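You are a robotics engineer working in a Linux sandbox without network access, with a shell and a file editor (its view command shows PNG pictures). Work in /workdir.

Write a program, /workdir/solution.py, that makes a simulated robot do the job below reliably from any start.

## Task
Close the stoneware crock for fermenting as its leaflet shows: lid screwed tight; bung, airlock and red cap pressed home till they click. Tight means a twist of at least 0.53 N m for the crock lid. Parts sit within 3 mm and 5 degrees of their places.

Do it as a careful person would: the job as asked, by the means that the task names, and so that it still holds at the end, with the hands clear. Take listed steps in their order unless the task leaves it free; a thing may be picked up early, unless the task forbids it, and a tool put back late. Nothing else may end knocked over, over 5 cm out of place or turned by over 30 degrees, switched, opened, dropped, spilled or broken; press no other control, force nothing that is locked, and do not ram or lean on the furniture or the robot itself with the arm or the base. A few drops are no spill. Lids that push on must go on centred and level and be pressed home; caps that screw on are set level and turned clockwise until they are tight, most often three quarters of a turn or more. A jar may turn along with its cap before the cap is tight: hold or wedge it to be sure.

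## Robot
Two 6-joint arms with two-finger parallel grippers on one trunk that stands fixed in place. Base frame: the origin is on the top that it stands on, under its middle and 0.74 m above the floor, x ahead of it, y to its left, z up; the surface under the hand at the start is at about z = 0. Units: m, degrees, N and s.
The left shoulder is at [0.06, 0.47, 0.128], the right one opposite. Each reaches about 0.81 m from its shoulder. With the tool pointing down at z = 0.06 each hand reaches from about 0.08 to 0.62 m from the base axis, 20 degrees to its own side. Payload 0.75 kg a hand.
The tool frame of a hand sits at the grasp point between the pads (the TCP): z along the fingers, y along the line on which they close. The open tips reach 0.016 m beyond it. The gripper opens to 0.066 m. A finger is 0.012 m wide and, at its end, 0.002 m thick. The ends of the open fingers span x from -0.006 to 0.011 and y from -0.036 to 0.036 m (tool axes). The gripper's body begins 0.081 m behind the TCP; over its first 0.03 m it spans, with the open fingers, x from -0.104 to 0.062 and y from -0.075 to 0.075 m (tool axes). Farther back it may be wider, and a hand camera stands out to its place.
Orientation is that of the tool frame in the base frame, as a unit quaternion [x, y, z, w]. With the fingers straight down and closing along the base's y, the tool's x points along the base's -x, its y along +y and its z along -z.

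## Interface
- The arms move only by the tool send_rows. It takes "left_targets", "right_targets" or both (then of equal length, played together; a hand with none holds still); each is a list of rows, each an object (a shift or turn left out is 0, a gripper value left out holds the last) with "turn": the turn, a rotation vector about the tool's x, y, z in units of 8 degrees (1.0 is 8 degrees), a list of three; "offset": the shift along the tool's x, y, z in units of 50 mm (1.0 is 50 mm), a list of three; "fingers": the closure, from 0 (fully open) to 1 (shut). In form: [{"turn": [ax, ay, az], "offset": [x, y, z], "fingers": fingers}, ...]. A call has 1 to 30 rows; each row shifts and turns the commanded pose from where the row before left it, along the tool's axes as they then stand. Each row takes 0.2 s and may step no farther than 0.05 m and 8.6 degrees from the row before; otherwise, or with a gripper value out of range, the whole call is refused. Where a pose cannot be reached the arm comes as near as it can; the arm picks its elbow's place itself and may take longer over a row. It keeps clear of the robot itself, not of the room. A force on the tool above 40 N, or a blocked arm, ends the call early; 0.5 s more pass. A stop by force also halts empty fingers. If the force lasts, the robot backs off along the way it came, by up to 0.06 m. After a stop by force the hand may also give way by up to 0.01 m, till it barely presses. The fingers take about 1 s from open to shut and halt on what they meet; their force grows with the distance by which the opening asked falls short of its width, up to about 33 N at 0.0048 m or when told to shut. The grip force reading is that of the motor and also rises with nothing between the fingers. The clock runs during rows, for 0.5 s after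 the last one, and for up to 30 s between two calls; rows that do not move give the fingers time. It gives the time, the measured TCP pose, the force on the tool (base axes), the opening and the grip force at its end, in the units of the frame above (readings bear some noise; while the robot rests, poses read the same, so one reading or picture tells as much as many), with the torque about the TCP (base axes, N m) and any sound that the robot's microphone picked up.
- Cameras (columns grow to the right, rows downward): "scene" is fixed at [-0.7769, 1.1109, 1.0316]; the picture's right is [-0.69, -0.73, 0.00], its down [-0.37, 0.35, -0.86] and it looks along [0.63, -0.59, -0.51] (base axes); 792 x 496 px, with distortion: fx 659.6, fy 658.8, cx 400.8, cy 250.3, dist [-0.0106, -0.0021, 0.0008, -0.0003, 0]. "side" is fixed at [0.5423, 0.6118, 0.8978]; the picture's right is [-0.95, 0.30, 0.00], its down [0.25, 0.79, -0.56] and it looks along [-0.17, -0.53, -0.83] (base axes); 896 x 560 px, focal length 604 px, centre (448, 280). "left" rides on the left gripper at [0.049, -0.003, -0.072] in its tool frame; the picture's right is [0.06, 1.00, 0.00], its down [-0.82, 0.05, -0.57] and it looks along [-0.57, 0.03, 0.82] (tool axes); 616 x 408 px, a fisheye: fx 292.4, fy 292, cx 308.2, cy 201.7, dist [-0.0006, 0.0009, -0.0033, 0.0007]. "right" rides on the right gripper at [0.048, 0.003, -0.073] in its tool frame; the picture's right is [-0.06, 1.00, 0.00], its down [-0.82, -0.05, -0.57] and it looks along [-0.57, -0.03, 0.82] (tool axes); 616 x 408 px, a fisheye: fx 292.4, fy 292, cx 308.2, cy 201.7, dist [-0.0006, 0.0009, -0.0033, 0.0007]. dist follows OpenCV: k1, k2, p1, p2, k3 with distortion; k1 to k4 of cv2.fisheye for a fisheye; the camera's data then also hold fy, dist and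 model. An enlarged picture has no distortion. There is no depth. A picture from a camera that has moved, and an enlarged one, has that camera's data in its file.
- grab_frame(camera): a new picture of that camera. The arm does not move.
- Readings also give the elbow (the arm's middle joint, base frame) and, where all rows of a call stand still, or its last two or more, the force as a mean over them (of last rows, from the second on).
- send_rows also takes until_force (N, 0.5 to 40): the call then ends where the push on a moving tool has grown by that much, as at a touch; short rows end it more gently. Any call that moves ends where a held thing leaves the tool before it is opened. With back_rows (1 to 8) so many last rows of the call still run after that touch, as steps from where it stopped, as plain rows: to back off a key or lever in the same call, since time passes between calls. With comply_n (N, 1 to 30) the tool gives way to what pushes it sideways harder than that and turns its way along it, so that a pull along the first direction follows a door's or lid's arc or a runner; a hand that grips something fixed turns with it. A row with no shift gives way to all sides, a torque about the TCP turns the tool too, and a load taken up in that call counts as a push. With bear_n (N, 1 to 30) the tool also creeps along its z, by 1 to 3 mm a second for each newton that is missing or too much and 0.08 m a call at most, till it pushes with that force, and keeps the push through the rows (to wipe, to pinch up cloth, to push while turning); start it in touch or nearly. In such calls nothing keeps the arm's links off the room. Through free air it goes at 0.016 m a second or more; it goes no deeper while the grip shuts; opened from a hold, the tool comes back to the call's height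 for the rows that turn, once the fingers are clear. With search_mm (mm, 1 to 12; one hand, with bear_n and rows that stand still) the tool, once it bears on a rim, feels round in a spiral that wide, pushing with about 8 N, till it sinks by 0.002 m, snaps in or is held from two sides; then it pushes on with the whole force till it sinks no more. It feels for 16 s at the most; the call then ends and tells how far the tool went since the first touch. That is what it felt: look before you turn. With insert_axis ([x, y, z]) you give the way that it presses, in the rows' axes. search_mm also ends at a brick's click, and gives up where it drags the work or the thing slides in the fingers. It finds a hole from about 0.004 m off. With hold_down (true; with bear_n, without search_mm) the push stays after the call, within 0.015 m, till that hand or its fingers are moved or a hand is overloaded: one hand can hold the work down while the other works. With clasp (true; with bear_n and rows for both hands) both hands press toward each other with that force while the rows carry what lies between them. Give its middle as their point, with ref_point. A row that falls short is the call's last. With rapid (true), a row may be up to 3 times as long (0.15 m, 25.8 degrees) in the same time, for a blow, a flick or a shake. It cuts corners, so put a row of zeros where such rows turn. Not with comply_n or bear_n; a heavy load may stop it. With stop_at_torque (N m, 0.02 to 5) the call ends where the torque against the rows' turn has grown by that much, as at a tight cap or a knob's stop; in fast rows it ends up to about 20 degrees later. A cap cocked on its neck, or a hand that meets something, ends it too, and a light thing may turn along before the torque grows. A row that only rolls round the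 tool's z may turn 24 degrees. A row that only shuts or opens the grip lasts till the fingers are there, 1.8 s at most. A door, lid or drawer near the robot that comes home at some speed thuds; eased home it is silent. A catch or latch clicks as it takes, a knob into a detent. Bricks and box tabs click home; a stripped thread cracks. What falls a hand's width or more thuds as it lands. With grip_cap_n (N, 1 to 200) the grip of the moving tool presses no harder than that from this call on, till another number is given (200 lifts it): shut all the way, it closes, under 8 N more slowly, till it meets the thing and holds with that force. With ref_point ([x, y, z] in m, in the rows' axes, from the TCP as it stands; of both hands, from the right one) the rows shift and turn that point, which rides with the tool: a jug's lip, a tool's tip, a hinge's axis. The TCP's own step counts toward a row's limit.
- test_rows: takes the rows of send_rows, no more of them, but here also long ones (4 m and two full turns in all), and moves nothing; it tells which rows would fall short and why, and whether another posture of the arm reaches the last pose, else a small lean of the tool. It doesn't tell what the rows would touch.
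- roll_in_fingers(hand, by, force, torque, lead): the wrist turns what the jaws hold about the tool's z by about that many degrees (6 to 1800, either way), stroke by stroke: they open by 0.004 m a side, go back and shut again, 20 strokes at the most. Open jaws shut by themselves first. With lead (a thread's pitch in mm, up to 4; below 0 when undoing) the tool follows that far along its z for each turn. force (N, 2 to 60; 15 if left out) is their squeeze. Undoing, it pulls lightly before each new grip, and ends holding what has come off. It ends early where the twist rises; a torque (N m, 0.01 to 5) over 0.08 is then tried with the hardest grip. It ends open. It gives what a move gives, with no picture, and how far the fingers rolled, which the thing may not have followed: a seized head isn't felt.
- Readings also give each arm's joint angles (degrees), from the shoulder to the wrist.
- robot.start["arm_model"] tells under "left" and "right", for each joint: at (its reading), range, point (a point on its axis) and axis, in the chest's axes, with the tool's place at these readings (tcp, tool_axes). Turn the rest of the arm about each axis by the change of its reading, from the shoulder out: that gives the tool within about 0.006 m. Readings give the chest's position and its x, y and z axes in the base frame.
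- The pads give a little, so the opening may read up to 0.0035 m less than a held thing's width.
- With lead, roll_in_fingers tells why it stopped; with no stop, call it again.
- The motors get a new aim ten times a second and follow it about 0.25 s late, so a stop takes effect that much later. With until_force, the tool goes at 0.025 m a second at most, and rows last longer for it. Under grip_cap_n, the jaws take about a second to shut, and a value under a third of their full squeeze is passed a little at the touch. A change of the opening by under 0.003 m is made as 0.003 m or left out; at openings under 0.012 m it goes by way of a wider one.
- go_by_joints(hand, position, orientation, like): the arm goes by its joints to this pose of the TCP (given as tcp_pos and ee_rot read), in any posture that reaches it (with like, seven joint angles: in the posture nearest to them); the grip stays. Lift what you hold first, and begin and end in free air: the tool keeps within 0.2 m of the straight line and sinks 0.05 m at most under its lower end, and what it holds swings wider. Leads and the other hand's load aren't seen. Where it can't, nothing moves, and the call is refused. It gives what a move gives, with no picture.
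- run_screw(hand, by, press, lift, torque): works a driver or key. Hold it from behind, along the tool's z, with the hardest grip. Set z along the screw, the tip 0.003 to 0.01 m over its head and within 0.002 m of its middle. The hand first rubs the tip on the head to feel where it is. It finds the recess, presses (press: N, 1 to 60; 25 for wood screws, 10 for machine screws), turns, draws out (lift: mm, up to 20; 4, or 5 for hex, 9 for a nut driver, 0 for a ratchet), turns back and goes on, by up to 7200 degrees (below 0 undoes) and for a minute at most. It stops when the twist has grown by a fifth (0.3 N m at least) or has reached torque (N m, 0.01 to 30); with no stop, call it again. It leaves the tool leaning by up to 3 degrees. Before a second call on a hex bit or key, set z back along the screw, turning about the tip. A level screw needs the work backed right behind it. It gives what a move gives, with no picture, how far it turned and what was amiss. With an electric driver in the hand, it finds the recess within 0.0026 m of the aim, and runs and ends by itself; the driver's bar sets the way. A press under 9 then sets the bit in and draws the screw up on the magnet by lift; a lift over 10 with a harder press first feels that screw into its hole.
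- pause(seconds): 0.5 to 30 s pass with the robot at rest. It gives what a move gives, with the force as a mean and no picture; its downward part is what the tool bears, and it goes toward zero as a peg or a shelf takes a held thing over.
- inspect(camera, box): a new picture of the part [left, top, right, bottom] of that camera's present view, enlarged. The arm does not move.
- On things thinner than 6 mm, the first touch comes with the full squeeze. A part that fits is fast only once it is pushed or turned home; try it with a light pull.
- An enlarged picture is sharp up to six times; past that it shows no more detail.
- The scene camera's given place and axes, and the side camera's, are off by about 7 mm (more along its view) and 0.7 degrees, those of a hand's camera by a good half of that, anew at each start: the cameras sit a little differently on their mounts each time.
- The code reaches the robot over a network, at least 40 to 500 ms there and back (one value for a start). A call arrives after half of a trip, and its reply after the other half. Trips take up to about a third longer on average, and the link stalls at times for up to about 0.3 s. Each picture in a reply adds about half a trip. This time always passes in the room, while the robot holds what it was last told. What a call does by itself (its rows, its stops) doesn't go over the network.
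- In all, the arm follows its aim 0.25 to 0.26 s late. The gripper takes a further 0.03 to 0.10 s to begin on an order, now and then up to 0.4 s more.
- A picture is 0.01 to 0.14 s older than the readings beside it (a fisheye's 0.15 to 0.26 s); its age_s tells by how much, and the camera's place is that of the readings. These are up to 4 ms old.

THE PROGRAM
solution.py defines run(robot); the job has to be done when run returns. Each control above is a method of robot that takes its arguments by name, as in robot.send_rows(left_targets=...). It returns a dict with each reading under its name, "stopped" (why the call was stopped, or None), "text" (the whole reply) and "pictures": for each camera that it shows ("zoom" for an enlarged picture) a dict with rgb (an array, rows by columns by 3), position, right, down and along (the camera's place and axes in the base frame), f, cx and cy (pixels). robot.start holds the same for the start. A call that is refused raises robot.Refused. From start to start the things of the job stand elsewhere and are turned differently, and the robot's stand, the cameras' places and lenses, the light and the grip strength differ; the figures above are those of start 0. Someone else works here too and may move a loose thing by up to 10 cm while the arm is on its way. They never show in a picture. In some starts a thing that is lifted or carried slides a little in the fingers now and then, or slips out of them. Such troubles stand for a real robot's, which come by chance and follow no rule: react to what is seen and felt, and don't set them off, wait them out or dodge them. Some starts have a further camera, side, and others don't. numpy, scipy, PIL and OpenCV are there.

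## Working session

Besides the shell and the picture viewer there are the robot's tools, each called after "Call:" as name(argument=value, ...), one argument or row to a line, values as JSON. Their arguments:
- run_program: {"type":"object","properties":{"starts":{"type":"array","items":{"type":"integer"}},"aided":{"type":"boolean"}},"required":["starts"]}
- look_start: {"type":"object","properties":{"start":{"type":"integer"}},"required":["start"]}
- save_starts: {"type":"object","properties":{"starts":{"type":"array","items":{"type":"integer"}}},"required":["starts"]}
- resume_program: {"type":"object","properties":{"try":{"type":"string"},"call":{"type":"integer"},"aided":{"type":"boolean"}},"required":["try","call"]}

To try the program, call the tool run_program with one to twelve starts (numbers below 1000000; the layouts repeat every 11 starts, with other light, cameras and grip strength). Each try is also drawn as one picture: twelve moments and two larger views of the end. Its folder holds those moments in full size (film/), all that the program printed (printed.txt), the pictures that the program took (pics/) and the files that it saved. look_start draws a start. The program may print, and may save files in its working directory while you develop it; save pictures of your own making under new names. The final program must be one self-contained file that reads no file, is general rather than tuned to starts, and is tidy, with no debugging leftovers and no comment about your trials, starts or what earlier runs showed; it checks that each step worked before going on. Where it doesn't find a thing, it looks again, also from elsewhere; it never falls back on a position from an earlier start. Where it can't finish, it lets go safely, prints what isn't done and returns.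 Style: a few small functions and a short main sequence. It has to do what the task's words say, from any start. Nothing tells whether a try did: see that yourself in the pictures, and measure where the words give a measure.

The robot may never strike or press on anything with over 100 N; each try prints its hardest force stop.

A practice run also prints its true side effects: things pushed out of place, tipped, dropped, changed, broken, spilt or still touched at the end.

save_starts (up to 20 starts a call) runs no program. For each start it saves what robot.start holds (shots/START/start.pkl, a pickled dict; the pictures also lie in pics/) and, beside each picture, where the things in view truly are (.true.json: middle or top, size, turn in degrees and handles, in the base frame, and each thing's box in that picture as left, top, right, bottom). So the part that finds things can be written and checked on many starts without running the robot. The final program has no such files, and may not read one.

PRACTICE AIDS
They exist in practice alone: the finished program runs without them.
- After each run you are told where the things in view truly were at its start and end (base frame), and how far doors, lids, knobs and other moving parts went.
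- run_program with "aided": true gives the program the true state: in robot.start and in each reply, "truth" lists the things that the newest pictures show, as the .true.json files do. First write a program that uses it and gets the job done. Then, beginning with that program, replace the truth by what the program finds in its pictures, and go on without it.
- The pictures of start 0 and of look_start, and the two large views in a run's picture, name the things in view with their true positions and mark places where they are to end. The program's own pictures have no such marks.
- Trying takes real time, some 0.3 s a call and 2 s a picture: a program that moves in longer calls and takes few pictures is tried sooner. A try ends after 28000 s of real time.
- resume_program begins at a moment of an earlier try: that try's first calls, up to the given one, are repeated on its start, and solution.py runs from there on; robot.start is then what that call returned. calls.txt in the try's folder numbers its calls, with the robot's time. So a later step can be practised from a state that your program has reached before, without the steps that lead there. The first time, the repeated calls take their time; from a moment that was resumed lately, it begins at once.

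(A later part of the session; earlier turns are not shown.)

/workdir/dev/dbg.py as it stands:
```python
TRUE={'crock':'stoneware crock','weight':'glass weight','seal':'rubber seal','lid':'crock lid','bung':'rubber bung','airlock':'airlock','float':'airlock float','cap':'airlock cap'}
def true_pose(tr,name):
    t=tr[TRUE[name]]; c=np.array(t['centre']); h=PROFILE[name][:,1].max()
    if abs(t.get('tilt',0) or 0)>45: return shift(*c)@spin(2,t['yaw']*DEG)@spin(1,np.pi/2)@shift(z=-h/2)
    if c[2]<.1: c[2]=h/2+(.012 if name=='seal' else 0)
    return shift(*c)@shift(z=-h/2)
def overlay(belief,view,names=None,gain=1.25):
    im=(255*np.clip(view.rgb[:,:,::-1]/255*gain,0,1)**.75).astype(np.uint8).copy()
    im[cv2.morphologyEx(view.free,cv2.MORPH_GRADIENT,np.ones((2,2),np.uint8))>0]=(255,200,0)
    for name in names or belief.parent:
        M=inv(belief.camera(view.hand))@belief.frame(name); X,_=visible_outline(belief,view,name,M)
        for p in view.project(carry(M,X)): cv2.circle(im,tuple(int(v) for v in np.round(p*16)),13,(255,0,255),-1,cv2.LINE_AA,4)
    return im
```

```bash
cd /workdir; cat src/g_steps.py src/h_main.py; cat dev/harness.py dev/mk.sh
```

```text
# ---------------------------------------------------------------- taking and placing

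# Where the fingertips take a part (height on it, offset from its axis) and how wide it is there. Its seat above
# the crock's foot, how high over the seat it begins to go in, and how far it is led. The most it is pressed with.
Job = namedtuple('Job', 'height offset width seat entry led force')
JOBS = {name: Job(*np.array(job[:-1]) * MM, job[-1]) for name, job in {
    'weight': (19, 0, 21.8, 122, 40, 4, 2),
    'seal': (2.5, 48.5, 9, 158, 4, 2.5, 0),
    'lid': (27, 0, 39.6, 153, 9, 3, 3),
    'bung': (19, 0, 29.1, 178.4, 14, 9, 30),
    'airlock': (42, 0, 34.6, 184.6, 19, 14, 30),
    'float': (24.5, 0, 22.7, 213, 46, 27, 0),
    'cap': (4.5, 0, 41.6, 249, 10, 7, 30),
}.items()}
CLICKING = ('bung', 'airlock', 'cap')
ROOM = 20 * MM      # how much wider than a part the fingers open
Grip = namedtuple('Grip', 'worth hand take give')


def seat(cell, name):
    return cell.frame('crock') @ shift(z=JOBS[name].seat)


def holds(height, offset, tilt):
    """The tool in a part's frame, for each way round its axis."""
    return spin(2, YAWS) @ shift(0, offset, height + 5 * MM * abs(np.sin(tilt))) @ pointing(0, tilt) @ inv(TIP)


def comfort(cell, hand, name, T, touching):
    """How well the hand can come down to each of the poses T, with a straight wrist and level fingers preferred."""
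    worth = np.min([ease(cell.belief, hand, up(z, T), JOBS[name].width + ROOM, touching) for z in (0, .05)], 0)
    roll = abs(T[:, 2, 1])
    return worth - .15 * norm(joints(hand, T)[:, [3, 5]], axis=1) - roll - 9 * (roll > .4) - (worth < 0)


def plan_grip(cell, name, whim):
    """The hand, and its poses on the part at both ends, that make taking and placing easiest; whim varies that."""
    job, here, there = JOBS[name], cell.frame(name), seat(cell, name)
    tilts = np.array(range(45, 96, 5) if abs(here[2, 2]) < .5 else range(0, 46, 5)) * DEG
    grips, liking = [], whim * RANDOM.random(len(YAWS))
    for hand, tilt, offset in product(SIDE, {*tilts, *-tilts}, {job.offset, -job.offset}):
        H = holds(job.height, offset, tilt)
        take = comfort(cell, hand, name, here @ H, (name,)) - liking
        give = comfort(cell, hand, name, there @ H, tuple(SHAPES))
        worth = min(take.max(), give.max()) + .1 * (take.max() + give.max()) - .5 * abs(tilt)
        grips.append(Grip(worth, hand, H[take.argmax()], H[give.argmax()]))
    return max(grips, key=lambda grip: grip.worth)


def gripping(cell, hand, name):
    width = JOBS[name].width
    return .5 * width < cell.belief.opening[hand] < width + 4 * MM and cell.felt[hand + '_grasp_force'] > 8


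def grasp(cell, hand, name, hold):
    """Comes down on a part, watching it on the way, and closes the fingers with the tool at hold in its frame."""
    loose = cell.belief.parent[name] or name
    cell.fingers(hand, JOBS[name].width + ROOM)
    cell.travel(hand, up(.055, cell.frame(name) @ hold))
    for height, closely in ((.025, False), (.008, True)):
        cell.belief.doubt(loose, sliding(cell.frame(loose), 2, 2))
        if cell.look(hand, cell.skin(name) if closely else None)[name] is False:
            raise Trouble(f'the {name} is not where it was')
        cell.settle(hand, up(height, cell.frame(name) @ hold), ROUGH, 2)
    goal = cell.frame(name) @ hold
    cell.settle(hand, goal, spread(1.2, (1, 1, 3)))
    if not cell.near(hand, goal, spread((4, 4, 4.5), 5)):
        raise Trouble(f'the fingers did not get down to the {name}')
    cell.fingers(hand, 0)
    if not gripping(cell, hand, name):
        raise Trouble(f'the fingers missed the {name}')


def take(cell, name, grip):
    grasp(cell, grip.hand, name, grip.take)
    cell.belief.put(name, cell.frame(name), grip.hand, spread(1.5, (3, 3, 0)))
    cell.lift(grip.hand, .05)
    cell.look(grip.hand)


def aim(cell, name, grip, height):
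    """The tool pose that has the held part upright at that height over its seat, however it lies in the fingers."""
    in_hand, wanted = inv(cell.frame(grip.hand)) @ cell.frame(name), up(height, seat(cell, name))
    planned = wanted @ grip.give @ in_hand
    lean = np.cross(planned[:3, 2], wanted[:3, 2])
    upright = step(np.r_[0, 0, 0, unit(lean) * np.arccos(min(1, planned[:3, 2] @ wanted[:3, 2]))]) @ planned
    return pose(upright[:3, :3], wanted[:3, 3]) @ inv(in_hand)


def measure(cell, name, around=None):
    """Looks with both hands at a part and at what it goes on. Tells whether each of them was seen."""
    looks = [cell.look(hand, around) for hand in SIDE]
    base = [other for other, parent in cell.belief.parent.items() if parent == 'crock' and other != name] + ['crock']
    return any(look[name] for look in looks), any(look[other] for look in looks for other in base)


def align(cell, name, grip):
    """Carries the part over its seat and lines it up there, with the other hand's camera looking from the side."""
    hand, entry = grip.hand, JOBS[name].entry
    cell.travel(hand, aim(cell, name, grip, entry + .025))
    watch(cell, OTHER[hand], up(entry, seat(cell, name))[:3, 3], .25, (55, 65, 75), cell.frame(hand)[:3, 1])
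    cell.belief.doubt('crock', sliding(cell.frame('crock'), 3, 0))
    cell.belief.doubt(name, spread(2, (4, 4, 0)))
    measure(cell, name)
    for _ in range(4):
        cell.settle(hand, aim(cell, name, grip, entry + 7 * MM))
        cell.belief.doubt(name, spread(1, (2, 2, 0)))
        seen = measure(cell, name, np.r_[cell.skin(name), cell.skin(name) - [0, 0, .02]])
        if not gripping(cell, hand, name) or not all(seen):
            raise Trouble(f'the {name} was not seen over the crock')
        if cell.near(hand, aim(cell, name, grip, entry + 7 * MM), spread((2, 2, 5), (2, 2, 10))):
            return
    raise Trouble(f'the {name} does not come into line')


def lower(cell, name, grip):
    job = JOBS[name]
    for height in np.linspace(job.entry + 3 * MM, job.led, 2 + int((job.entry - job.led) / (6 * MM))):
        cell.settle(grip.hand, aim(cell, name, grip, height), spread((.7, .7, 1.5), (1, 1, 3)), 2)


def push_home(cell, name, hand):
    """Presses harder and harder until the part clicks, feeling for the hole if it stands on the rim."""
    cell.heard = ''
    for force in (4, 9, 14, 19, 23, 27, 30):
        stuck = force == 14 and (inv(seat(cell, name)) @ cell.frame(name))[2, 3] > 6 * MM
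        cell.press(hand, force, **({'search_mm': 3} if stuck else {}))
        if 'snap' in cell.heard or 'click' in cell.heard:
            return True
    return False


def let_go(cell, hand, name):
    if cell.touches(hand):
        cell.press(hand, 1)
    cell.fingers(hand, JOBS[name].width + ROOM)
    cell.lift(hand, .055)


def seated(cell, name, height):
    off = between(cell.frame('crock') @ shift(z=height), cell.frame(name))
    lean = np.arccos(min(1, cell.frame(name)[2, 2]))
    return norm(off[:2]) < 2.7 * MM and abs(off[2]) < (6 if name == 'weight' else 2.7) * MM and lean < 4 * DEG


def place(cell, name, grip):
    """Sets the held part on its seat, presses it home if it is one that clicks, and checks where it has ended."""
    job, hand = JOBS[name], grip.hand
    align(cell, name, grip)
    lower(cell, name, grip)
    if name in CLICKING and not push_home(cell, name, hand):
        raise Trouble(f'the {name} did not click')
    if name not in CLICKING and job.force:
        cell.press(hand, job.force)
    leeway = spread(.3, (.3, .3, 0)) if name in CLICKING else spread(2.5, (3, 3, 0))
    cell.belief.put(name, seat(cell, name), 'crock', leeway)
    cell.belief.doubt('crock', sliding(cell.frame('crock'), 2, 0))
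    let_go(cell, hand, name)
    if not measure(cell, name, cell.skin(name))[0] or not seated(cell, name, job.seat):
        raise Trouble(f'the {name} does not sit right')


# ---------------------------------------------------------------- screwing the lid

LID_TIGHT_AT, THREAD_PITCH = 148 * MM, 5 * MM
TIGHT = .8      # N m as read: the twist that is asked for, with a margin for the joints' friction


def plan_stroke(cell):
    """The hand, its pose on the lid's knob and the angle for a long and easy clockwise stroke."""
    lid, strokes = cell.frame('lid'), []
    for hand, tilt in product(SIDE, np.arange(-25, 26, 5) * DEG):
        H = holds(28 * MM, 0, tilt) @ shift(1.5 * MM)
        worth = np.min([ease(cell.belief, hand, up(z, lid @ H), .06, tuple(SHAPES)) for z in (0, .05)], 0)
        for count in (6, 9, 13):
            least = np.min([np.roll(worth, k) for k in range(count + 1)], 0)
            strokes.append((least.max() + .04 * count - abs(tilt), hand, H[least.argmax()], count * YAWS[1]))
    return max(strokes, key=lambda stroke: stroke[0])[1:]


def turn_lid(cell, hand, angles, force, **options):
    """Presses the gripped lid down and turns it clockwise through the angles. Gives the angle reached and any stop."""
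    axis, tool = shift(*cell.frame('lid')[:3, 3]), cell.frame(hand)
    postures = joints(hand, axis @ spin(2, -np.asarray(angles)) @ inv(axis) @ tool)
    stopped = cell.play(hand, postures, **cell.bearing(hand, force), **options)
    return between(cell.frame(hand) @ inv(tool), np.eye(4))[5], stopped


def tighten(cell, hand):
    """Turns on by small steps until the twist is there, pressing harder if the crock or the fingers give."""
    twist = 0
    for force in (10, 10, 10, 10, 10, 20, 20, 20, 20):
        turn_lid(cell, hand, np.array([0, 1, 2, 2]) * DEG, force)
        twist = max(twist, cell.felt[hand + '_torque'][2])
        if twist >= TIGHT:
            break
    return twist


def screw_lid(cell):
    hand, hold, stroke = plan_stroke(cell)
    for _ in range(int(600 * DEG / stroke)):
        grasp(cell, hand, 'lid', hold)
        cell.press(hand, 10)
        angle, stopped = turn_lid(cell, hand, np.arange(0, stroke + DEG, 5 * DEG), 10, stop_at_torque=.45)
        twist = tighten(cell, hand) if stopped else 0
        lower_by = shift(z=-THREAD_PITCH * angle / (2 * np.pi))
        cell.belief.put('lid', cell.frame('lid') @ lower_by, 'crock', spread(.5, (.5, .5, 0)))
        let_go(cell, hand, 'lid')
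        if stopped:
            break
    watch(cell, OTHER[hand], cell.frame('lid')[:3, 3], .25, (55, 65, 75))
    cell.belief.doubt('crock', sliding(cell.frame('crock'), 4, 0))
    cell.belief.doubt('lid', spread((0, 0, 1.5), (1, 1, 0)))
    measure(cell, 'lid')
    if twist < TIGHT - .1 or not seated(cell, 'lid', LID_TIGHT_AT):
        raise Trouble('the lid is not tight')
    cell.belief.put('lid', cell.frame('crock') @ shift(z=LID_TIGHT_AT), 'crock', spread(.3, (.2, .2, 0)))


# ---------------------------------------------------------------- the job

def back_off(cell):
    """Gets both hands out of whatever they are in. What is still in the fingers stays there."""
    for hand in SIDE:
        name = cell.held(hand)
        if name and not gripping(cell, hand, name):
            cell.belief.put(name, cell.frame(name), None, spread(50, 0))
        if not cell.held(hand):
            cell.fingers(hand, cell.belief.opening[hand] + 12 * MM)
        if cell.frame(hand)[2, 3] < .3:
            cell.lift(hand, .05)
    rest(cell, *[hand for hand in SIDE if not cell.held(hand)])


def put_on(cell, name):
    grip = None
    for attempt in range(6):
        try:
            if cell.belief.parent.get(name) not in SIDE:
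                find(cell, name)
                grip = plan_grip(cell, name, whim=.2 * attempt)
                take(cell, name, grip)
            place(cell, name, grip)
            return
        except Trouble as trouble:
            print(f'{name}: {trouble}')
            back_off(cell)
    raise Trouble(f'the {name} could not be put on')


def run(robot):
    cell, to_do = Cell(robot), list(JOBS)
    try:
        get_bearings(cell)
        while to_do:
            put_on(cell, to_do[0])
            rest(cell, *SIDE)
            if to_do[0] == 'lid':
                screw_lid(cell)
                rest(cell, *SIDE)
            to_do.pop(0)
        print('The crock is closed.')
    except Trouble as trouble:
        print(f'Stopped, since {trouble}. Not done: {", ".join(to_do)}.')

import pickle, time as _time, traceback, builtins
np.set_printoptions(suppress=True,linewidth=170,precision=1)
class Dev:
    notes=''; log=[]; truth={}; n=0; last={}; cell=None; t0=_time.time(); lines=[]; fit=None
def note(*a):
    Dev.lines.append(f'[{Dev.n}] '+' '.join(str(x) for x in a))
def print(*a):
    note('PRINT',*a); builtins.print(f'[{Dev.n}]',*a)
def _strip(r):
    r=dict(r)
    if r.get('pictures'): r['pictures']={k:{a:b for a,b in p.items() if a!='rgb'} for k,p in r['pictures'].items()}
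    return r
_init=Cell.__init__
def _i(s,robot):
    _init(s,robot); Dev.cell=s; Dev.log=[('start',{},_strip(robot.start))]; Dev.last.update(robot.start)
    Dev.truth.update({t['name']:t for t in robot.start.get('truth',[])})
Cell.__init__=_i
_call=Cell.call
def _c(s,control,**kw):
    r=_call(s,control,**kw); Dev.n+=1; rr=_strip(r); rr['n']=Dev.n; Dev.log.append((control,kw,rr)); Dev.last.update(r)
    for t in r.get('truth',[]):
        old=Dev.truth.get(t['name'])
        if old and t['name'] in TRUE.values() and norm(np.array(old['centre'])-t['centre'])>.004:
            n=[k for k in TRUE if TRUE[k]==t['name']][0]
            if s.belief.parent.get(n) not in SIDE: note('MOVED',n,old['centre'],'->',t['centre'],'tilt',t.get('tilt'))
        Dev.truth[t['name']]=t
    if r['stopped']: note('stopped:',r['stopped'])
    if r.get('heard'): note('heard:',r['heard'])
    return r
Cell.call=_c
_view=Cell.view
def _v(s,hand,around=None):
    Dev.view=_view(s,hand,around); Dev.notes=''
    b=s.belief; Dev.log[-1][2]['belief']=pickle.dumps({k:getattr(b,k) for k in vars(b)})
    return Dev.view
Cell.view=_v
_match=match
def match(belief,view,name,M,S):
    f=_match(belief,view,name,M,S); Dev.fit=f; return f
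_fit=fit_part
def fit_part(belief,view,name,*a,**k):
    ok=_fit(belief,view,name,*a,**k)
    if ok is not None: Dev.notes+=f' {name}{"" if ok else "!"}:{Dev.fit.share:.2f}'
    return ok
_look=Cell.look
def _l(s,hand,around=None):
    r=_look(s,hand,around); note(f'   look {hand}{"" if around is None else " zoom"}',Dev.notes)
    cv2.imwrite(f'o{Dev.n:03d}.jpg',overlay(s.belief,Dev.view)); return r
Cell.look=_l
_search=search
def search(belief,view,name,*a,**k):
    f=_search(belief,view,name,*a,**k)
    if f and f.worth>.2:
        T=f.pose@step(f.fit.step)@shift(z=PROFILE[name][:,1].max()/2); t=Dev.truth.get(TRUE[name])
        note(f'   search {name} {view.hand} {"wide" if view.picture.get("model")=="fisheye" else "zoom"} {f.worth:.2f} share {f.fit.share:.2f} at {T[:3,3]*1000} axis {T[:3,2]}',t and f"off {(T[:3,3]-t['centre'])*1000} axis.true {T[:3,2]@true_pose(Dev.truth,name)[:3,2]:.1f}")
    return f
def tilt_of(T): return np.degrees(T[:2,2])
def fm(h): return f"F{np.array(Dev.last[h+'_wrist_force'])} M{np.array(Dev.last[h+'_torque'])*100} op{Dev.last[h+'_opening']*1000:.1f} g{Dev.last[h+'_grasp_force']}"
def tr(*names):
    if TRUE['crock'] not in Dev.truth: return ''
    k=np.array(Dev.truth[TRUE['crock']]['centre'])*[1,1,0]
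    return ' '.join(f"{n}{(np.array(Dev.truth[TRUE[n]]['centre'])-k*(n!='crock'))*1000} t{Dev.truth[TRUE[n]]['tilt']} y{Dev.truth[TRUE[n]]['yaw']:.0f}" for n in names if TRUE[n] in Dev.truth)
def bel(n):
    c=Dev.cell
    if n not in c.belief.parent: return f'{n} lost'
    T=c.frame(n)@shift(z=PROFILE[n][:,1].max()/2); return f"bel{(T[:3,3]-c.frame('crock')[:3,3])*1000} tilt{tilt_of(T)} | true {tr(n)}"
def _wrap(fn,say):
    f=globals()[fn]
    def g(*a,**k):
        r=f(*a,**k); note(fn,say(r,*a,**k)); return r
    globals()[fn]=g
_wrap('plan_grip',lambda r,c,n,*a,**k: f"===== {n} {r.hand} tilt {np.degrees(np.arcsin(-r.take[2,0])):.0f} worth {r.worth:.2f}")
_wrap('grasp',lambda r,c,h,n,H: f"{n} miss{c.miss(h,c.frame(h),c.frame(n)@H)/spread(1,1)} {fm(h)}")
_wrap('take',lambda r,c,n,g: f"{bel(n)} {fm(g.hand)}")
_wrap('align',lambda r,c,n,g: f"{bel(n)} {fm(g.hand)}")
_wrap('lower',lambda r,c,n,g: f"{bel(n)} {fm(g.hand)}")
_wrap('let_go',lambda r,c,h,n: f"{tr(n,'crock')} {fm(h)}")
_wrap('seated',lambda r,c,n,z: f"{r} {bel(n)}")
_wrap('turn_lid',lambda r,c,h,*a,**k: f"{r[0]/DEG:.0f} {r[1]} {tr('lid','crock')} {fm(h)}")
_press=Cell.press
def _p(s,h,f,**k):
    _press(s,h,f,**k); n=s.held(h); note('press',f,k or '',bel(n) if n else '',fm(h))
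Cell.press=_p
def save():
    pickle.dump(Dev.log,open('log.pkl','wb')); open('notes.txt','w').write('\n'.join(Dev.lines)+f'\nreal {_time.time()-Dev.t0:.0f} s, cpu {_time.process_time():.0f} s\n')
def resume(robot,run,n):
    log=pickle.load(open(f'/workdir/runs/{run}/log.pkl','rb')); first=log[0][2]
    class R:
        def __getattr__(s,k): return getattr(robot,k)
    r=R(); r.start=dict(first); r.start['pictures']={k:dict(p,rgb=np.zeros((408,616,3),np.uint8)) for k,p in first['pictures'].items()}
    cell=Cell(r)
    for _,_,rep in log[1:n+1]:
        if 'belief' in rep:
            for k,v in pickle.loads(rep['belief']).items(): setattr(cell.belief,k,v)
        cell.belief.read(rep); cell.felt={**cell.felt,**rep}; Dev.last.update(rep); Dev.truth.update({t['name']:t for t in rep.get('truth',[])})
    Dev.log=log[:n+1]; Dev.n=n
    return cell
main=run
def run(robot):
    try: main(robot)
    finally: save()
#!/bin/bash
cd /workdir; cat src/[a-h]_*.py dev/dbg.py dev/harness.py "$@" > solution.py; python3 -c "import ast;ast.parse(open('solution.py').read())"
```

```bash
cd /workdir; grep -v "   look\|   search" runs/019_start4/notes.txt | cut -c1-230; cat dev/dbg.py
```

```text
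[41] plan_grip ===== weight left tilt 15 worth 0.96
[52] grasp weight miss[ 0.7 -0.3  1.2  0.2 -0.1 -0.1] F[ 0.6 -1.9  9.7] M[21. 22.  7.] op20.9 g32.7
[55] take bel[-18.8 194.   61.9] tilt[ 1.1 -1.1] | true weight[-21. 194.  62.] t1 y-95 F[-0.8 -0.5 -7.9] M[-21.  -8.  -5.] op20.9 g33.1
[69] align bel[  0.8   1.  189.5] tilt[-0.9  1.7] | true weight[  1.   0. 189.] t2 y-123 F[  4.7 -14.5   3. ] M[14. 15.  3.] op20.9 g33.0
[84] lower bel[ -0.2   0.9 142.6] tilt[-1.1  1.8] | true weight[  0.   0. 142.] t2 y-124 F[  3.8 -11.2   1.8] M[26. 14.  0.] op20.9 g33.1
[85] press 2  bel[  0.2   0.3 139.6] tilt[-1.4  2.1] | true weight[  0.  -1. 139.] t0 y-124 F[  4.  -12.3   4.5] M[31. 18.  1.] op20.9 g32.5
[87] let_go weight[  0.  -1. 139.] t0 y-124 crock[252. -50.  81.] t0 y-180 F[-1.2  2.9 -5.2] M[-22. -13.   2.] op41.8 g0.2
[90] seated True bel[ -0.1   0.5 139.5] tilt[-0.3  1.2] | true weight[  0.  -1. 139.] t0 y-124
[98] plan_grip ===== seal left tilt 15 worth 0.99
[108] MOVED seal [0.396, 0.204, 0.015] -> [0.393, 0.208, 0.015] tilt 0
[108] grasp seal miss[ 0.2 -0.9  0.6 -0.   0.2 -0.4] F[ 1.1 -1.   6.5] M[18.  8. -2.] op7.2 g32.3
[111] take bel[139.4 260.6  61.7] tilt[ 1.2 -0.1] | true seal[140. 262.  61.] t2 y-74 F[ 0.7  1.2 -5.6] M[-24. -13.   1.] op7.2 g33.2
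[120] align bel[  0.2  -0.6 169.1] tilt[-0.1 -0.5] | true seal[  1.  -1. 170.] t0 y-111 F[ 1.3 -2.8  4.3] M[25.  4. -4.] op7.2 g33.2
[124] lower bel[  0.1  -0.1 163.9] tilt[ 0.1 -0.8] | true seal[  1.   0. 165.] t1 y-111 F[ 0.5 -1.7  3.8] M[23. 14. -2.] op7.2 g33.0
[125] MOVED seal [0.253, -0.05, 0.165] -> [0.253, -0.05, 0.161] tilt 0
[126] let_go seal[  1.   0. 161.] t0 y-111 crock[252. -50.  81.] t0 y-180 F[-4.2 15.3 -7.5] M[-23.  -7.  -2.] op29.3 g0.1
[129] seated True bel[  0.3   0.5 161.2] tilt[-0.2 -0.2] | true seal[  1.   0. 161.] t0 y-111
[136] plan_grip ===== lid right tilt 5 worth 1.14
[147] grasp lid miss[-0.4  0.4 -0.4  0.2  0.3  0.4] F[0.7 0.6 7.2] M[ 6. 39.  1.] op40.7 g33.1
[150] take bel[182.9 -62.5  63.3] tilt[0.7 0.7] | true lid[184. -63.  63.] t1 y-88 F[-0.2 -0.2 -3.9] M[ 14. -15.   2.] op40.7 g32.8
[161] align bel[  0.5   0.  192.7] tilt[-0.2 -0.2] | true lid[  2.  -1. 192.] t0 y-58 F[ 2.3  4.5 -0.3] M[-5.  5.  3.] op40.7 g32.8
[166] lower bel[ -0.6   0.8 177.8] tilt[ 0.  -0.5] | true lid[  1.  -1. 177.] t0 y-58 F[3.5 9.5 3.3] M[-19.  16.  -1.] op40.7 g32.8
[167] press 3  bel[ -0.7   1.5 176.3] tilt[-0.3 -1.1] | true lid[  0.   0. 175.] t0 y-58 F[2.3 8.6 3.2] M[-21.  29.  -7.] op40.7 g33.0
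[169] let_go lid[  0.   0. 175.] t0 y-58 crock[252. -50.  81.] t0 y-180 F[-1.3 -3.  -4.3] M[23. -3. -2.] op59.7 g0.0
[172] seated True bel[ -0.8   1.2 176.1] tilt[-0.  -0.1] | true lid[  0.   0. 175.] t0 y-58
[184] grasp lid miss[ 0.6  0.9  1.   0.2 -0.5 -0.1] F[ 3.8 11.5  2.5] M[-52.  -8.   1.] op41.0 g33.1
[185] press 10   F[ 1.8  7.4 12.8] M[-52. -11.  -4.] op41.0 g32.8
[186] turn_lid 130 False lid[  0.   0. 173.] t0 y173 crock[252. -50.  81.] t0 y-180 F[ -3.  -10.2  12. ] M[ 25. -12.  12.] op41.0 g33.3
[187] press 1   F[-1.9 -5.   9. ] M[ 6. -7.  2.] op41.0 g33.5
[189] let_go lid[  0.   0. 173.] t0 y172 crock[252. -50.  81.] t0 y-180 F[ -3.4 -10.9  -5.6] M[ 20. -17.   0.] op60.0 g0.1
[199] grasp lid miss[-0.1 -0.1  0.6 -0.2 -0.1 -0. ] F[ 4.3 10.1  0.1] M[-31.  14.  -6.] op39.9 g32.8
[200] press 10   F[ 4.1  8.8 13.4] M[-56.   2.   3.] op39.9 g32.7
[201] turn_lid 130 False lid[  0.   0. 171.] t0 y42 crock[252. -50.  81.] t0 y-180 F[-4.  -8.1 12.1] M[ 12. -13.   9.] op39.9 g32.7
[202] press 1   F[-4.6 -7.5  5.2] M[ 33. -35.  11.] op39.9 g32.5
[204] let_go lid[  0.   0. 171.] t0 y42 crock[252. -50.  81.] t0 y-180 F[ -4.5 -10.8  -6.1] M[ 19. -11.   2.] op59.7 g0.0
[215] grasp lid miss[-0.1  0.1  0.2 -0.4 -0.  -0. ] F[3.  9.5 0.9] M[-25.   8.  -3.] op40.7 g32.5
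[216] press 10   F[ 2.7  8.5 13.6] M[-42.  -7. -14.] op40.7 g32.9
[217] stopped: stopped in row 25 (right hand): the torque grew by the amount asked; the commanded pose is now the measured one
[217] turn_lid 116 True lid[  0.   0. 170.] t0 y-62 crock[252. -50.  81.] t0 y-180 F[ 0.7 -0.4  0.3] M[ 15.   8. -32.] op40.3 g30.7
[218] turn_lid -0 False lid[  0.   0. 170.] t0 y-62 crock[252. -50.  81.] t0 y-180 F[ 2.4  6.1 13.5] M[-32.  73.  24.] op40.3 g30.8
[219] turn_lid 1 False lid[  0.   0. 170.] t0 y-62 crock[252. -50.  81.] t0 y-180 F[2.2 1.  8.2] M[-37.  11.  54.] op40.3 g31.6
[220] turn_lid 2 False lid[  0.   0. 170.] t0 y-62 crock[252. -50.  81.] t0 y-180 F[ 2.3  5.1 16.1] M[-51.  32.  59.] op40.7 g31.9
[221] turn_lid 1 False lid[  0.   0. 170.] t0 y-63 crock[253. -50.  81.] t0 y-180 F[ 1.5  2.1 10.9] M[-46.  10.  69.] op40.7 g32.3
[222] turn_lid 3 False lid[  0.   0. 170.] t0 y-63 crock[253. -50.  81.] t0 y-180 F[ 3.   6.  18.5] M[-46.  33.  61.] op41.0 g33.1
[223] turn_lid 2 False lid[  0.   0. 170.] t0 y-63 crock[253. -50.  81.] t0 y-180 F[ 0.5  5.4 22. ] M[-42.  18.  54.] op41.0 g33.7
[224] turn_lid 4 False lid[  0.   0. 170.] t0 y-63 crock[253. -50.  81.] t0 y-180 F[ 1.   6.1 23.9] M[-32.  19.  12.] op40.7 g33.0
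[225] turn_lid 2 False lid[  0.   0. 170.] t0 y-63 crock[253. -50.  81.] t0 y-180 F[ 2.2  8.1 26.1] M[-34.  25.  15.] op40.7 g31.4
[226] turn_lid 1 False lid[  0.   0. 170.] t0 y-63 crock[253. -50.  81.] t0 y-180 F[ 2.2  5.9 18.2] M[-15.  21.  32.] op40.3 g31.8
[227] press 1   F[-0.3  1.1  4.4] M[ 28. -13.  18.] op40.3 g31.2
[229] let_go lid[  0.   0. 170.] t0 y-63 crock[253. -50.  81.] t0 y-180 F[-2.9 -9.6 -5.5] M[ 17. -11.   1.] op59.3 g0.0
[233] PRINT Stopped, since the lid is not tight. Not done: lid, bung, airlock, float, cap.
real 609 s, cpu 36 s
TRUE={'crock':'stoneware crock','weight':'glass weight','seal':'rubber seal','lid':'crock lid','bung':'rubber bung','airlock':'airlock','float':'airlock float','cap':'airlock cap'}
def true_pose(tr,name):
    t=tr[TRUE[name]]; c=np.array(t['centre']); h=PROFILE[name][:,1].max()
    if abs(t.get('tilt',0) or 0)>45: return shift(*c)@spin(2,t['yaw']*DEG)@spin(1,np.pi/2)@shift(z=-h/2)
    if c[2]<.1: c[2]=h/2+(.012 if name=='seal' else 0)
    return shift(*c)@shift(z=-h/2)
def overlay(belief,view,names=None,gain=1.25):
    im=(255*np.clip(view.rgb[:,:,::-1]/255*gain,0,1)**.75).astype(np.uint8).copy()
    im[cv2.morphologyEx(view.free,cv2.MORPH_GRADIENT,np.ones((2,2),np.uint8))>0]=(255,200,0)
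    for name in names or belief.parent:
        M=inv(belief.camera(view.hand))@belief.frame(name); X,_=visible_outline(belief,view,name,M)
        for p in view.project(carry(M,X)): cv2.circle(im,tuple(int(v) for v in np.round(p*16)),13,(255,0,255),-1,cv2.LINE_AA,4)
    return im
```

```bash
cd /workdir; grep -v "   look\|   search" runs/019_start1/notes.txt | cut -c1-230
```

```text
[42] plan_grip ===== weight left tilt 0 worth 1.12
[52] grasp weight miss[ 0.8 -0.6  0.6 -0.   0.1 -0.5] F[ 0.2 -0.1  3.7] M[-14. -10.  -2.] op21.0 g33.0
[55] take bel[-27.9 163.2  63.3] tilt[-1.  -0.1] | true weight[-29. 163.  64.] t1 y-94 F[ 0.3  0.6 -7.2] M[-12. -16.   0.] op21.0 g33.0
[66] align bel[ -0.    1.2 186.7] tilt[-1.2  1.7] | true weight[  0.   0. 187.] t4 y-124 F[-1.7  4.2 -1.7] M[-10. -13.   3.] op21.0 g33.4
[80] lower bel[  0.    0.7 142.4] tilt[-0.3  0.3] | true weight[  0.   0. 142.] t5 y-124 F[  8.6 -14.4   2.8] M[18.  0.  4.] op21.0 g33.0
[81] press 2  bel[ -0.1   0.7 142.2] tilt[-0.5  0.6] | true weight[  0.   0. 142.] t5 y-124 F[  6.7 -11.9   3.2] M[16.  4.  1.] op21.0 g33.3
[83] let_go weight[  0.   1. 139.] t0 y-124 crock[272.  29.  81.] t0 y16 F[-6.5 13.1 -6.7] M[-17.  -2.   1.] op42.0 g0.0
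[86] seated True bel[ -0.7   1.7 139.6] tilt[-0.3  0.8] | true weight[  0.   1. 139.] t0 y-124
[94] plan_grip ===== seal left tilt 0 worth 1.16
[107] grasp seal miss[ 0.4 -0.   0.9 -0.4 -0.2 -0.1] F[-4.1  3.   1.2] M[-3. 10.  9.] op8.0 g33.2
[110] take bel[109.  177.6  64.7] tilt[-0.1  0.3] | true seal[110. 177.  63.] t0 y-102 F[ 0.   0.7 -4.5] M[-12. -18.   1.] op8.0 g32.7
[120] align bel[ -0.6  -0.4 171.2] tilt[ 0.  -0.1] | true seal[  0.  -1. 171.] t0 y-122 F[ 2.  -2.3  3.1] M[18.  3. -4.] op8.0 g32.8
[124] lower bel[  0.1  -0.3 161.9] tilt[-0.2 -0.1] | true seal[  1.  -1. 162.] t0 y-124 F[ 1.6 -1.8  2.8] M[20.  5.  2.] op8.0 g33.3
[126] let_go seal[  1.   0. 161.] t0 y-124 crock[272.  29.  81.] t0 y16 F[-8.2 11.8 -6.8] M[-16.  -5.   3.] op29.0 g0.1
[129] seated True bel[  0.2   0.5 161.6] tilt[0.2 0.1] | true seal[  1.   0. 161.] t0 y-124
[136] plan_grip ===== lid right tilt 20 worth 1.01
[150] grasp lid miss[ 0.5  0.9  0.1  0.1 -0.5 -0.2] F[-6.2 -2.6 -0.4] M[ -4. -13.   4.] op40.3 g32.9
[153] take bel[ 282.7 -222.8   65.3] tilt[0.7 0.2] | true lid[ 283. -226.   66.] t0 y-55 F[-0.6 -0.2 -5.2] M[  6. -24.  -4.] op40.3 g33.0
[168] align bel[ -1.1   1.1 192.3] tilt[-0.7  0.5] | true lid[  0.   0. 191.] t1 y-21 F[ 4.2 10.2  1.9] M[ 3.  4. -3.] op39.9 g31.6
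[174] lower bel[ -0.8   1.3 177.1] tilt[-0.9  0.3] | true lid[  0.   0. 176.] t1 y-21 F[ 2.   4.3 -1.6] M[17. -6.  3.] op39.9 g31.5
[175] press 3  bel[ -0.6   1.1 176.5] tilt[-1.  -0.4] | true lid[  0.   0. 175.] t0 y-22 F[4.3 8.2 3.6] M[-27.   9.  -3.] op39.9 g31.5
[177] let_go lid[  0.   0. 175.] t0 y-22 crock[272.  29.  81.] t0 y16 F[ -5.7 -13.1  -6.4] M[24. -6.  0.] op59.8 g0.2
[180] seated True bel[ -0.8   1.5 176.3] tilt[-0.1 -0. ] | true lid[  0.   0. 175.] t0 y-22
[193] grasp lid miss[-0.2  0.2  0.2  0.4  0.  -0. ] F[  4.9 -13.3   3. ] M[25. 16.  9.] op40.7 g33.0
[194] press 10   F[  4.3 -11.3  13. ] M[65.  4.  6.] op40.7 g32.3
[195] turn_lid 129 False lid[  0.   0. 173.] t0 y-152 crock[272.  29.  81.] t0 y16 F[-3.3  9.8 14.1] M[  3. -20.  18.] op40.5 g32.6
[196] press 1   F[-5.8 12.4  6.1] M[-51. -37.  17.] op40.7 g33.5
[198] let_go lid[  0.   0. 173.] t0 y-158 crock[272.  29.  81.] t0 y16 F[-6.7 10.3 -4.7] M[-11. -17.   8.] op59.6 g0.0
[212] grasp lid miss[ 0.5  0.2 -1.1 -1.5 -0.8 -2.5] F[-4.1  9.4  0.3] M[-35. -23.  -7.] op40.9 g33.3
[213] press 10   F[-1.3  2.8 11.4] M[14. 14. -3.] op40.9 g32.5
[214] turn_lid 129 False lid[  0.   0. 171.] t0 y75 crock[272.  29.  81.] t0 y16 F[-4.9 11.4 14.5] M[11. 14. 15.] op41.2 g32.8
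[215] press 1   F[-5.6 11.4  6.4] M[-22.  -5.   9.] op40.7 g32.4
[217] let_go lid[  0.   0. 171.] t0 y75 crock[272.  29.  81.] t0 y16 F[-6.3  9.9 -5.5] M[-18.  -4.   5.] op59.8 g0.1
[226] grasp lid miss[ 0.7  0.  -0.5 -0.3  0.2 -0.6] F[  6.5 -10.3  -0.2] M[14. 22.  5.] op40.9 g33.1
[227] press 10   F[  3.7 -10.5  12.8] M[66. 13.  8.] op41.2 g32.9
[228] stopped: stopped in row 25 (left hand): the torque grew by the amount asked; the commanded pose is now the measured one
[228] turn_lid 117 True lid[  0.   0. 170.] t0 y-27 crock[272.  29.  81.] t0 y15 F[ 4.8 -5.7  9. ] M[ 39.  27. -57.] op39.9 g29.7
[229] turn_lid -0 False lid[  0.   0. 170.] t0 y-27 crock[272.  29.  81.] t0 y15 F[ 4.4 -3.6 11.2] M[53. 37. -9.] op39.9 g28.8
[230] turn_lid 0 False lid[  0.   0. 170.] t0 y-27 crock[272.  29.  81.] t0 y15 F[-0.6  1.6  9.1] M[ 21. -19.  65.] op39.9 g29.4
[231] turn_lid 1 False lid[  0.   0. 170.] t0 y-27 crock[272.  29.  81.] t0 y15 F[-0.5  2.6 12.5] M[23. -4. 93.] op39.9 g29.2
[232] press 1   F[-2.2  4.7  4.8] M[13. 22. 67.] op39.9 g29.2
[234] let_go lid[  0.   0. 170.] t0 y-27 crock[272.  29.  81.] t0 y15 F[-6.3  7.9 -6. ] M[-13. -16.   5.] op59.8 g0.1
[239] seated True bel[ -0.6   1.  170.1] tilt[0.2 0. ] | true lid[  0.   0. 170.] t0 y-27
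[246] plan_grip ===== bung right tilt 20 worth 0.71
[257] grasp bung miss[-0.2  0.7  0.  -0.1 -0.3 -0.2] F[0.2 0.1 6.9] M[-6.  2. -5.] op23.1 g33.4
[260] take bel[ 114.9 -382.    63.4] tilt[0.6 0. ] | true bung[ 118. -386.   62.] t2 y110 F[-0.5  0.1 -5.7] M[  9. -25.   7.] op23.1 g32.7
[273] align bel[ -0.3   0.3 210.5] tilt[-0.2  0.2] | true bung[  1.   0. 210.] t0 y-169 F[ 5.3 10.1  3.1] M[-3. -4. -1.] op28.1 g33.3
[276] lower bel[ -0.2   0.1 198.6] tilt[0.2 0.3] | true bung[  1.   0. 198.] t0 y-171 F[ 7.2 14.2  5.1] M[-23.  12.  -3.] op28.1 g33.3
[277] press 4  bel[ -0.1   0.2 192.7] tilt[-0.4 -0.7] | true bung[  1.   0. 192.] t1 y-171 F[ 5.5 10.6  8.7] M[-22.  18.   3.] op28.1 g32.2
[278] press 9  bel[ -0.3   0.2 192.9] tilt[-0.9 -1.9] | true bung[  1.   0. 192.] t2 y-171 F[ 3.9  9.4 12. ] M[-28.   9.   2.] op28.1 g33.2
[279] press 14  bel[ -0.6   0.3 192.2] tilt[-1.5 -3.2] | true bung[  0.   0. 192.] t3 y-171 F[ 3.2  8.1 18.1] M[-29.   6.   0.] op28.1 g33.0
[280] heard: snap
[280] press 19  bel[ -0.6   0.6 191.5] tilt[-2.1 -4.6] | true bung[  0.   0. 191.] t2 y-171 F[ 5.2  9.8 18.5] M[-11.  23.   3.] op28.1 g33.1
[281] press 1   F[1.2 2.8 9.6] M[ 27. -15.  -5.] op28.1 g33.2
[284] let_go bung[  0.   0. 191.] t0 y-171 crock[272.  29.  81.] t0 y15 F[-1.3 -1.1 -5.3] M[20. -5.  0.] op49.1 g0.0
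[287] seated True bel[ -0.2   0.3 191.3] tilt[-0.   0.1] | true bung[  0.   0. 191.] t0 y-171
[295] plan_grip ===== airlock right tilt 55 worth 0.48
[307] grasp airlock miss[ 2.2  0.9 -0.  -0.1 -1.  -0.5] F[ 0.1 -0.6  1.8] M[ 2.  4. -5.] op32.8 g32.9
[310] take bel[-153.2 -244.8   66.8] tilt[ 46.5 -33.5] | true airlock[-154. -246.   67.] t92 y-69 F[ 0.8  2.9 -4.5] M[  8. -20. -15.] op32.8 g32.8
[310] PRINT airlock: send_rows was refused: row 1 steps farther than a row can; nothing moved
[328] align bel[  0.    0.6 247.9] tilt[ 0.1 -0.1] | true airlock[  0.   0. 249.] t0 y-90 F[ 3.6  5.1 -0.4] M[0. 5. 9.] op32.8 g33.2
[332] lower bel[ -1.   -0.5 236.7] tilt[-0.  -0.7] | true airlock[ -1.  -1. 238.] t1 y-90 F[4.1 6.1 0.4] M[-15.   4.  15.] op32.8 g33.1
[333] press 4  bel[ -0.7  -0.5 223.7] tilt[-0.7 -1.9] | true airlock[  0.  -1. 225.] t2 y-91 F[4.6 7.  3. ] M[-5.  2. 20.] op32.8 g33.0
[334] press 9  bel[ -0.6  -0.5 222.3] tilt[-0.7 -3.1] | true airlock[  0.  -2. 223.] t3 y-91 F[ 3.2  2.8 11.2] M[-21.  11.  19.] op32.8 g33.1
[335] heard: snap
[335] press 14  bel[ -0.8  -0.5 221.5] tilt[-1.1 -4.3] | true airlock[  0.  -2. 223.] t3 y-91 F[ 2.6  6.3 14.3] M[-19.  28.  21.] op32.8 g33.1
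[336] press 1   F[-1.9  0.6  2.8] M[ 25.   5. -30.] op32.8 g33.2
[337] heard: pop
[339] let_go airlock[  0.   0. 223.] t0 y-92 crock[272.  28.  81.] t0 y15 F[ 1.5  1.2 -2.9] M[-18.  11.  16.] op54.8 g0.0
[342] seated True bel[  0.3   0.4 221.9] tilt[0.2 0.1] | true airlock[  0.   0. 223.] t0 y-92
[349] plan_grip ===== float left tilt 15 worth 0.90
[360] grasp float miss[ 0.2 -0.8  0.2 -0.2  0.2 -0.3] F[0.5 0.4 8. ] M[10.  6.  5.] op21.6 g33.1
[363] take bel[-141.   171.6   64.5] tilt[ 0.8 -0.2] | true float[-142.  173.   65.] t0 y-128 F[-0.6 -0.9 -5.4] M[-12.  -6.  -3.] op21.6 g32.9
[376] align bel[ -0.7   0.5 281.3] tilt[-0.8  1.1] | true float[ -1.   1. 284.] t1 y-149 F[ 3.3 -7.8  4.7] M[9. 1. 1.] op21.6 g32.6
[386] lower bel[  0.1   1.1 256. ] tilt[-0.1 -0.2] | true float[  0.   1. 258.] t1 y-148 F[ 4.9 -8.5  4. ] M[13. 13. -1.] op21.6 g33.1
[387] MOVED float [0.272, 0.029, 0.258] -> [0.272, 0.029, 0.229] tilt 0
[388] let_go float[  0.   1. 229.] t0 y-147 crock[272.  28.  81.] t0 y15 F[ -6.6  12.8 -10.7] M[-17. -11.   0.] op42.6 g0.2
[391] seated True bel[ -0.4   0.8 227.9] tilt[-0.3  0.6] | true float[  0.   1. 229.] t0 y-147
[398] plan_grip ===== cap right tilt 30 worth 0.53
[409] grasp cap miss[-0.4  0.   0.9  0.3  0.   0.5] F[-0.1  0.1  2.1] M[-21.   0. -12.] op40.7 g32.9
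[412] take bel[ -42.  -339.7   56.7] tilt[ 1.4 -0.9] | true cap[ -42. -341.   57.] t0 y-22 F[-0.1 -0.6 -6.2] M[19. -4. 13.] op40.7 g33.1
[429] align bel[  1.1  -0.7 273.3] tilt[-0.   1.1] | true cap[  1.  -1. 275.] t1 y77 F[-3.7 -7.6 -6.1] M[ 15. -14.  -4.] op40.5 g32.5
[433] lower bel[  0.4   0.5 262.1] tilt[0.2 1.5] | true cap[  1.   0. 263.] t1 y78 F[1.9 4.  4.6] M[-20.   8.   2.] op40.5 g32.8
[434] press 4  bel[  1.1   1.9 257.1] tilt[-0.   0.9] | true cap[  1.   2. 258.] t1 y78 F[-2.3 -1.8  3.9] M[ 22. -13.  -3.] op40.5 g33.3
[435] heard: snap
[435] press 9  bel[  0.3   1.6 255.9] tilt[-0.1  0.2] | true cap[  0.   1. 257.] t1 y78 F[ 3.8  7.7 15.7] M[-23.  13.   2.] op40.5 g32.5
[436] press 1   F[2.  3.3 9.4] M[-30.  17.   1.] op40.5 g33.5
[438] let_go cap[  1.   0. 257.] t0 y78 crock[272.  28.  81.] t0 y15 F[ -5.9 -12.9  -9.5] M[23. -4.  0.] op61.5 g0.0
[441] seated True bel[  0.4   0.5 255.6] tilt[0.1 0.2] | true cap[  1.   0. 257.] t0 y78
[443] PRINT The crock is closed.
real 1028 s, cpu 56 s
```

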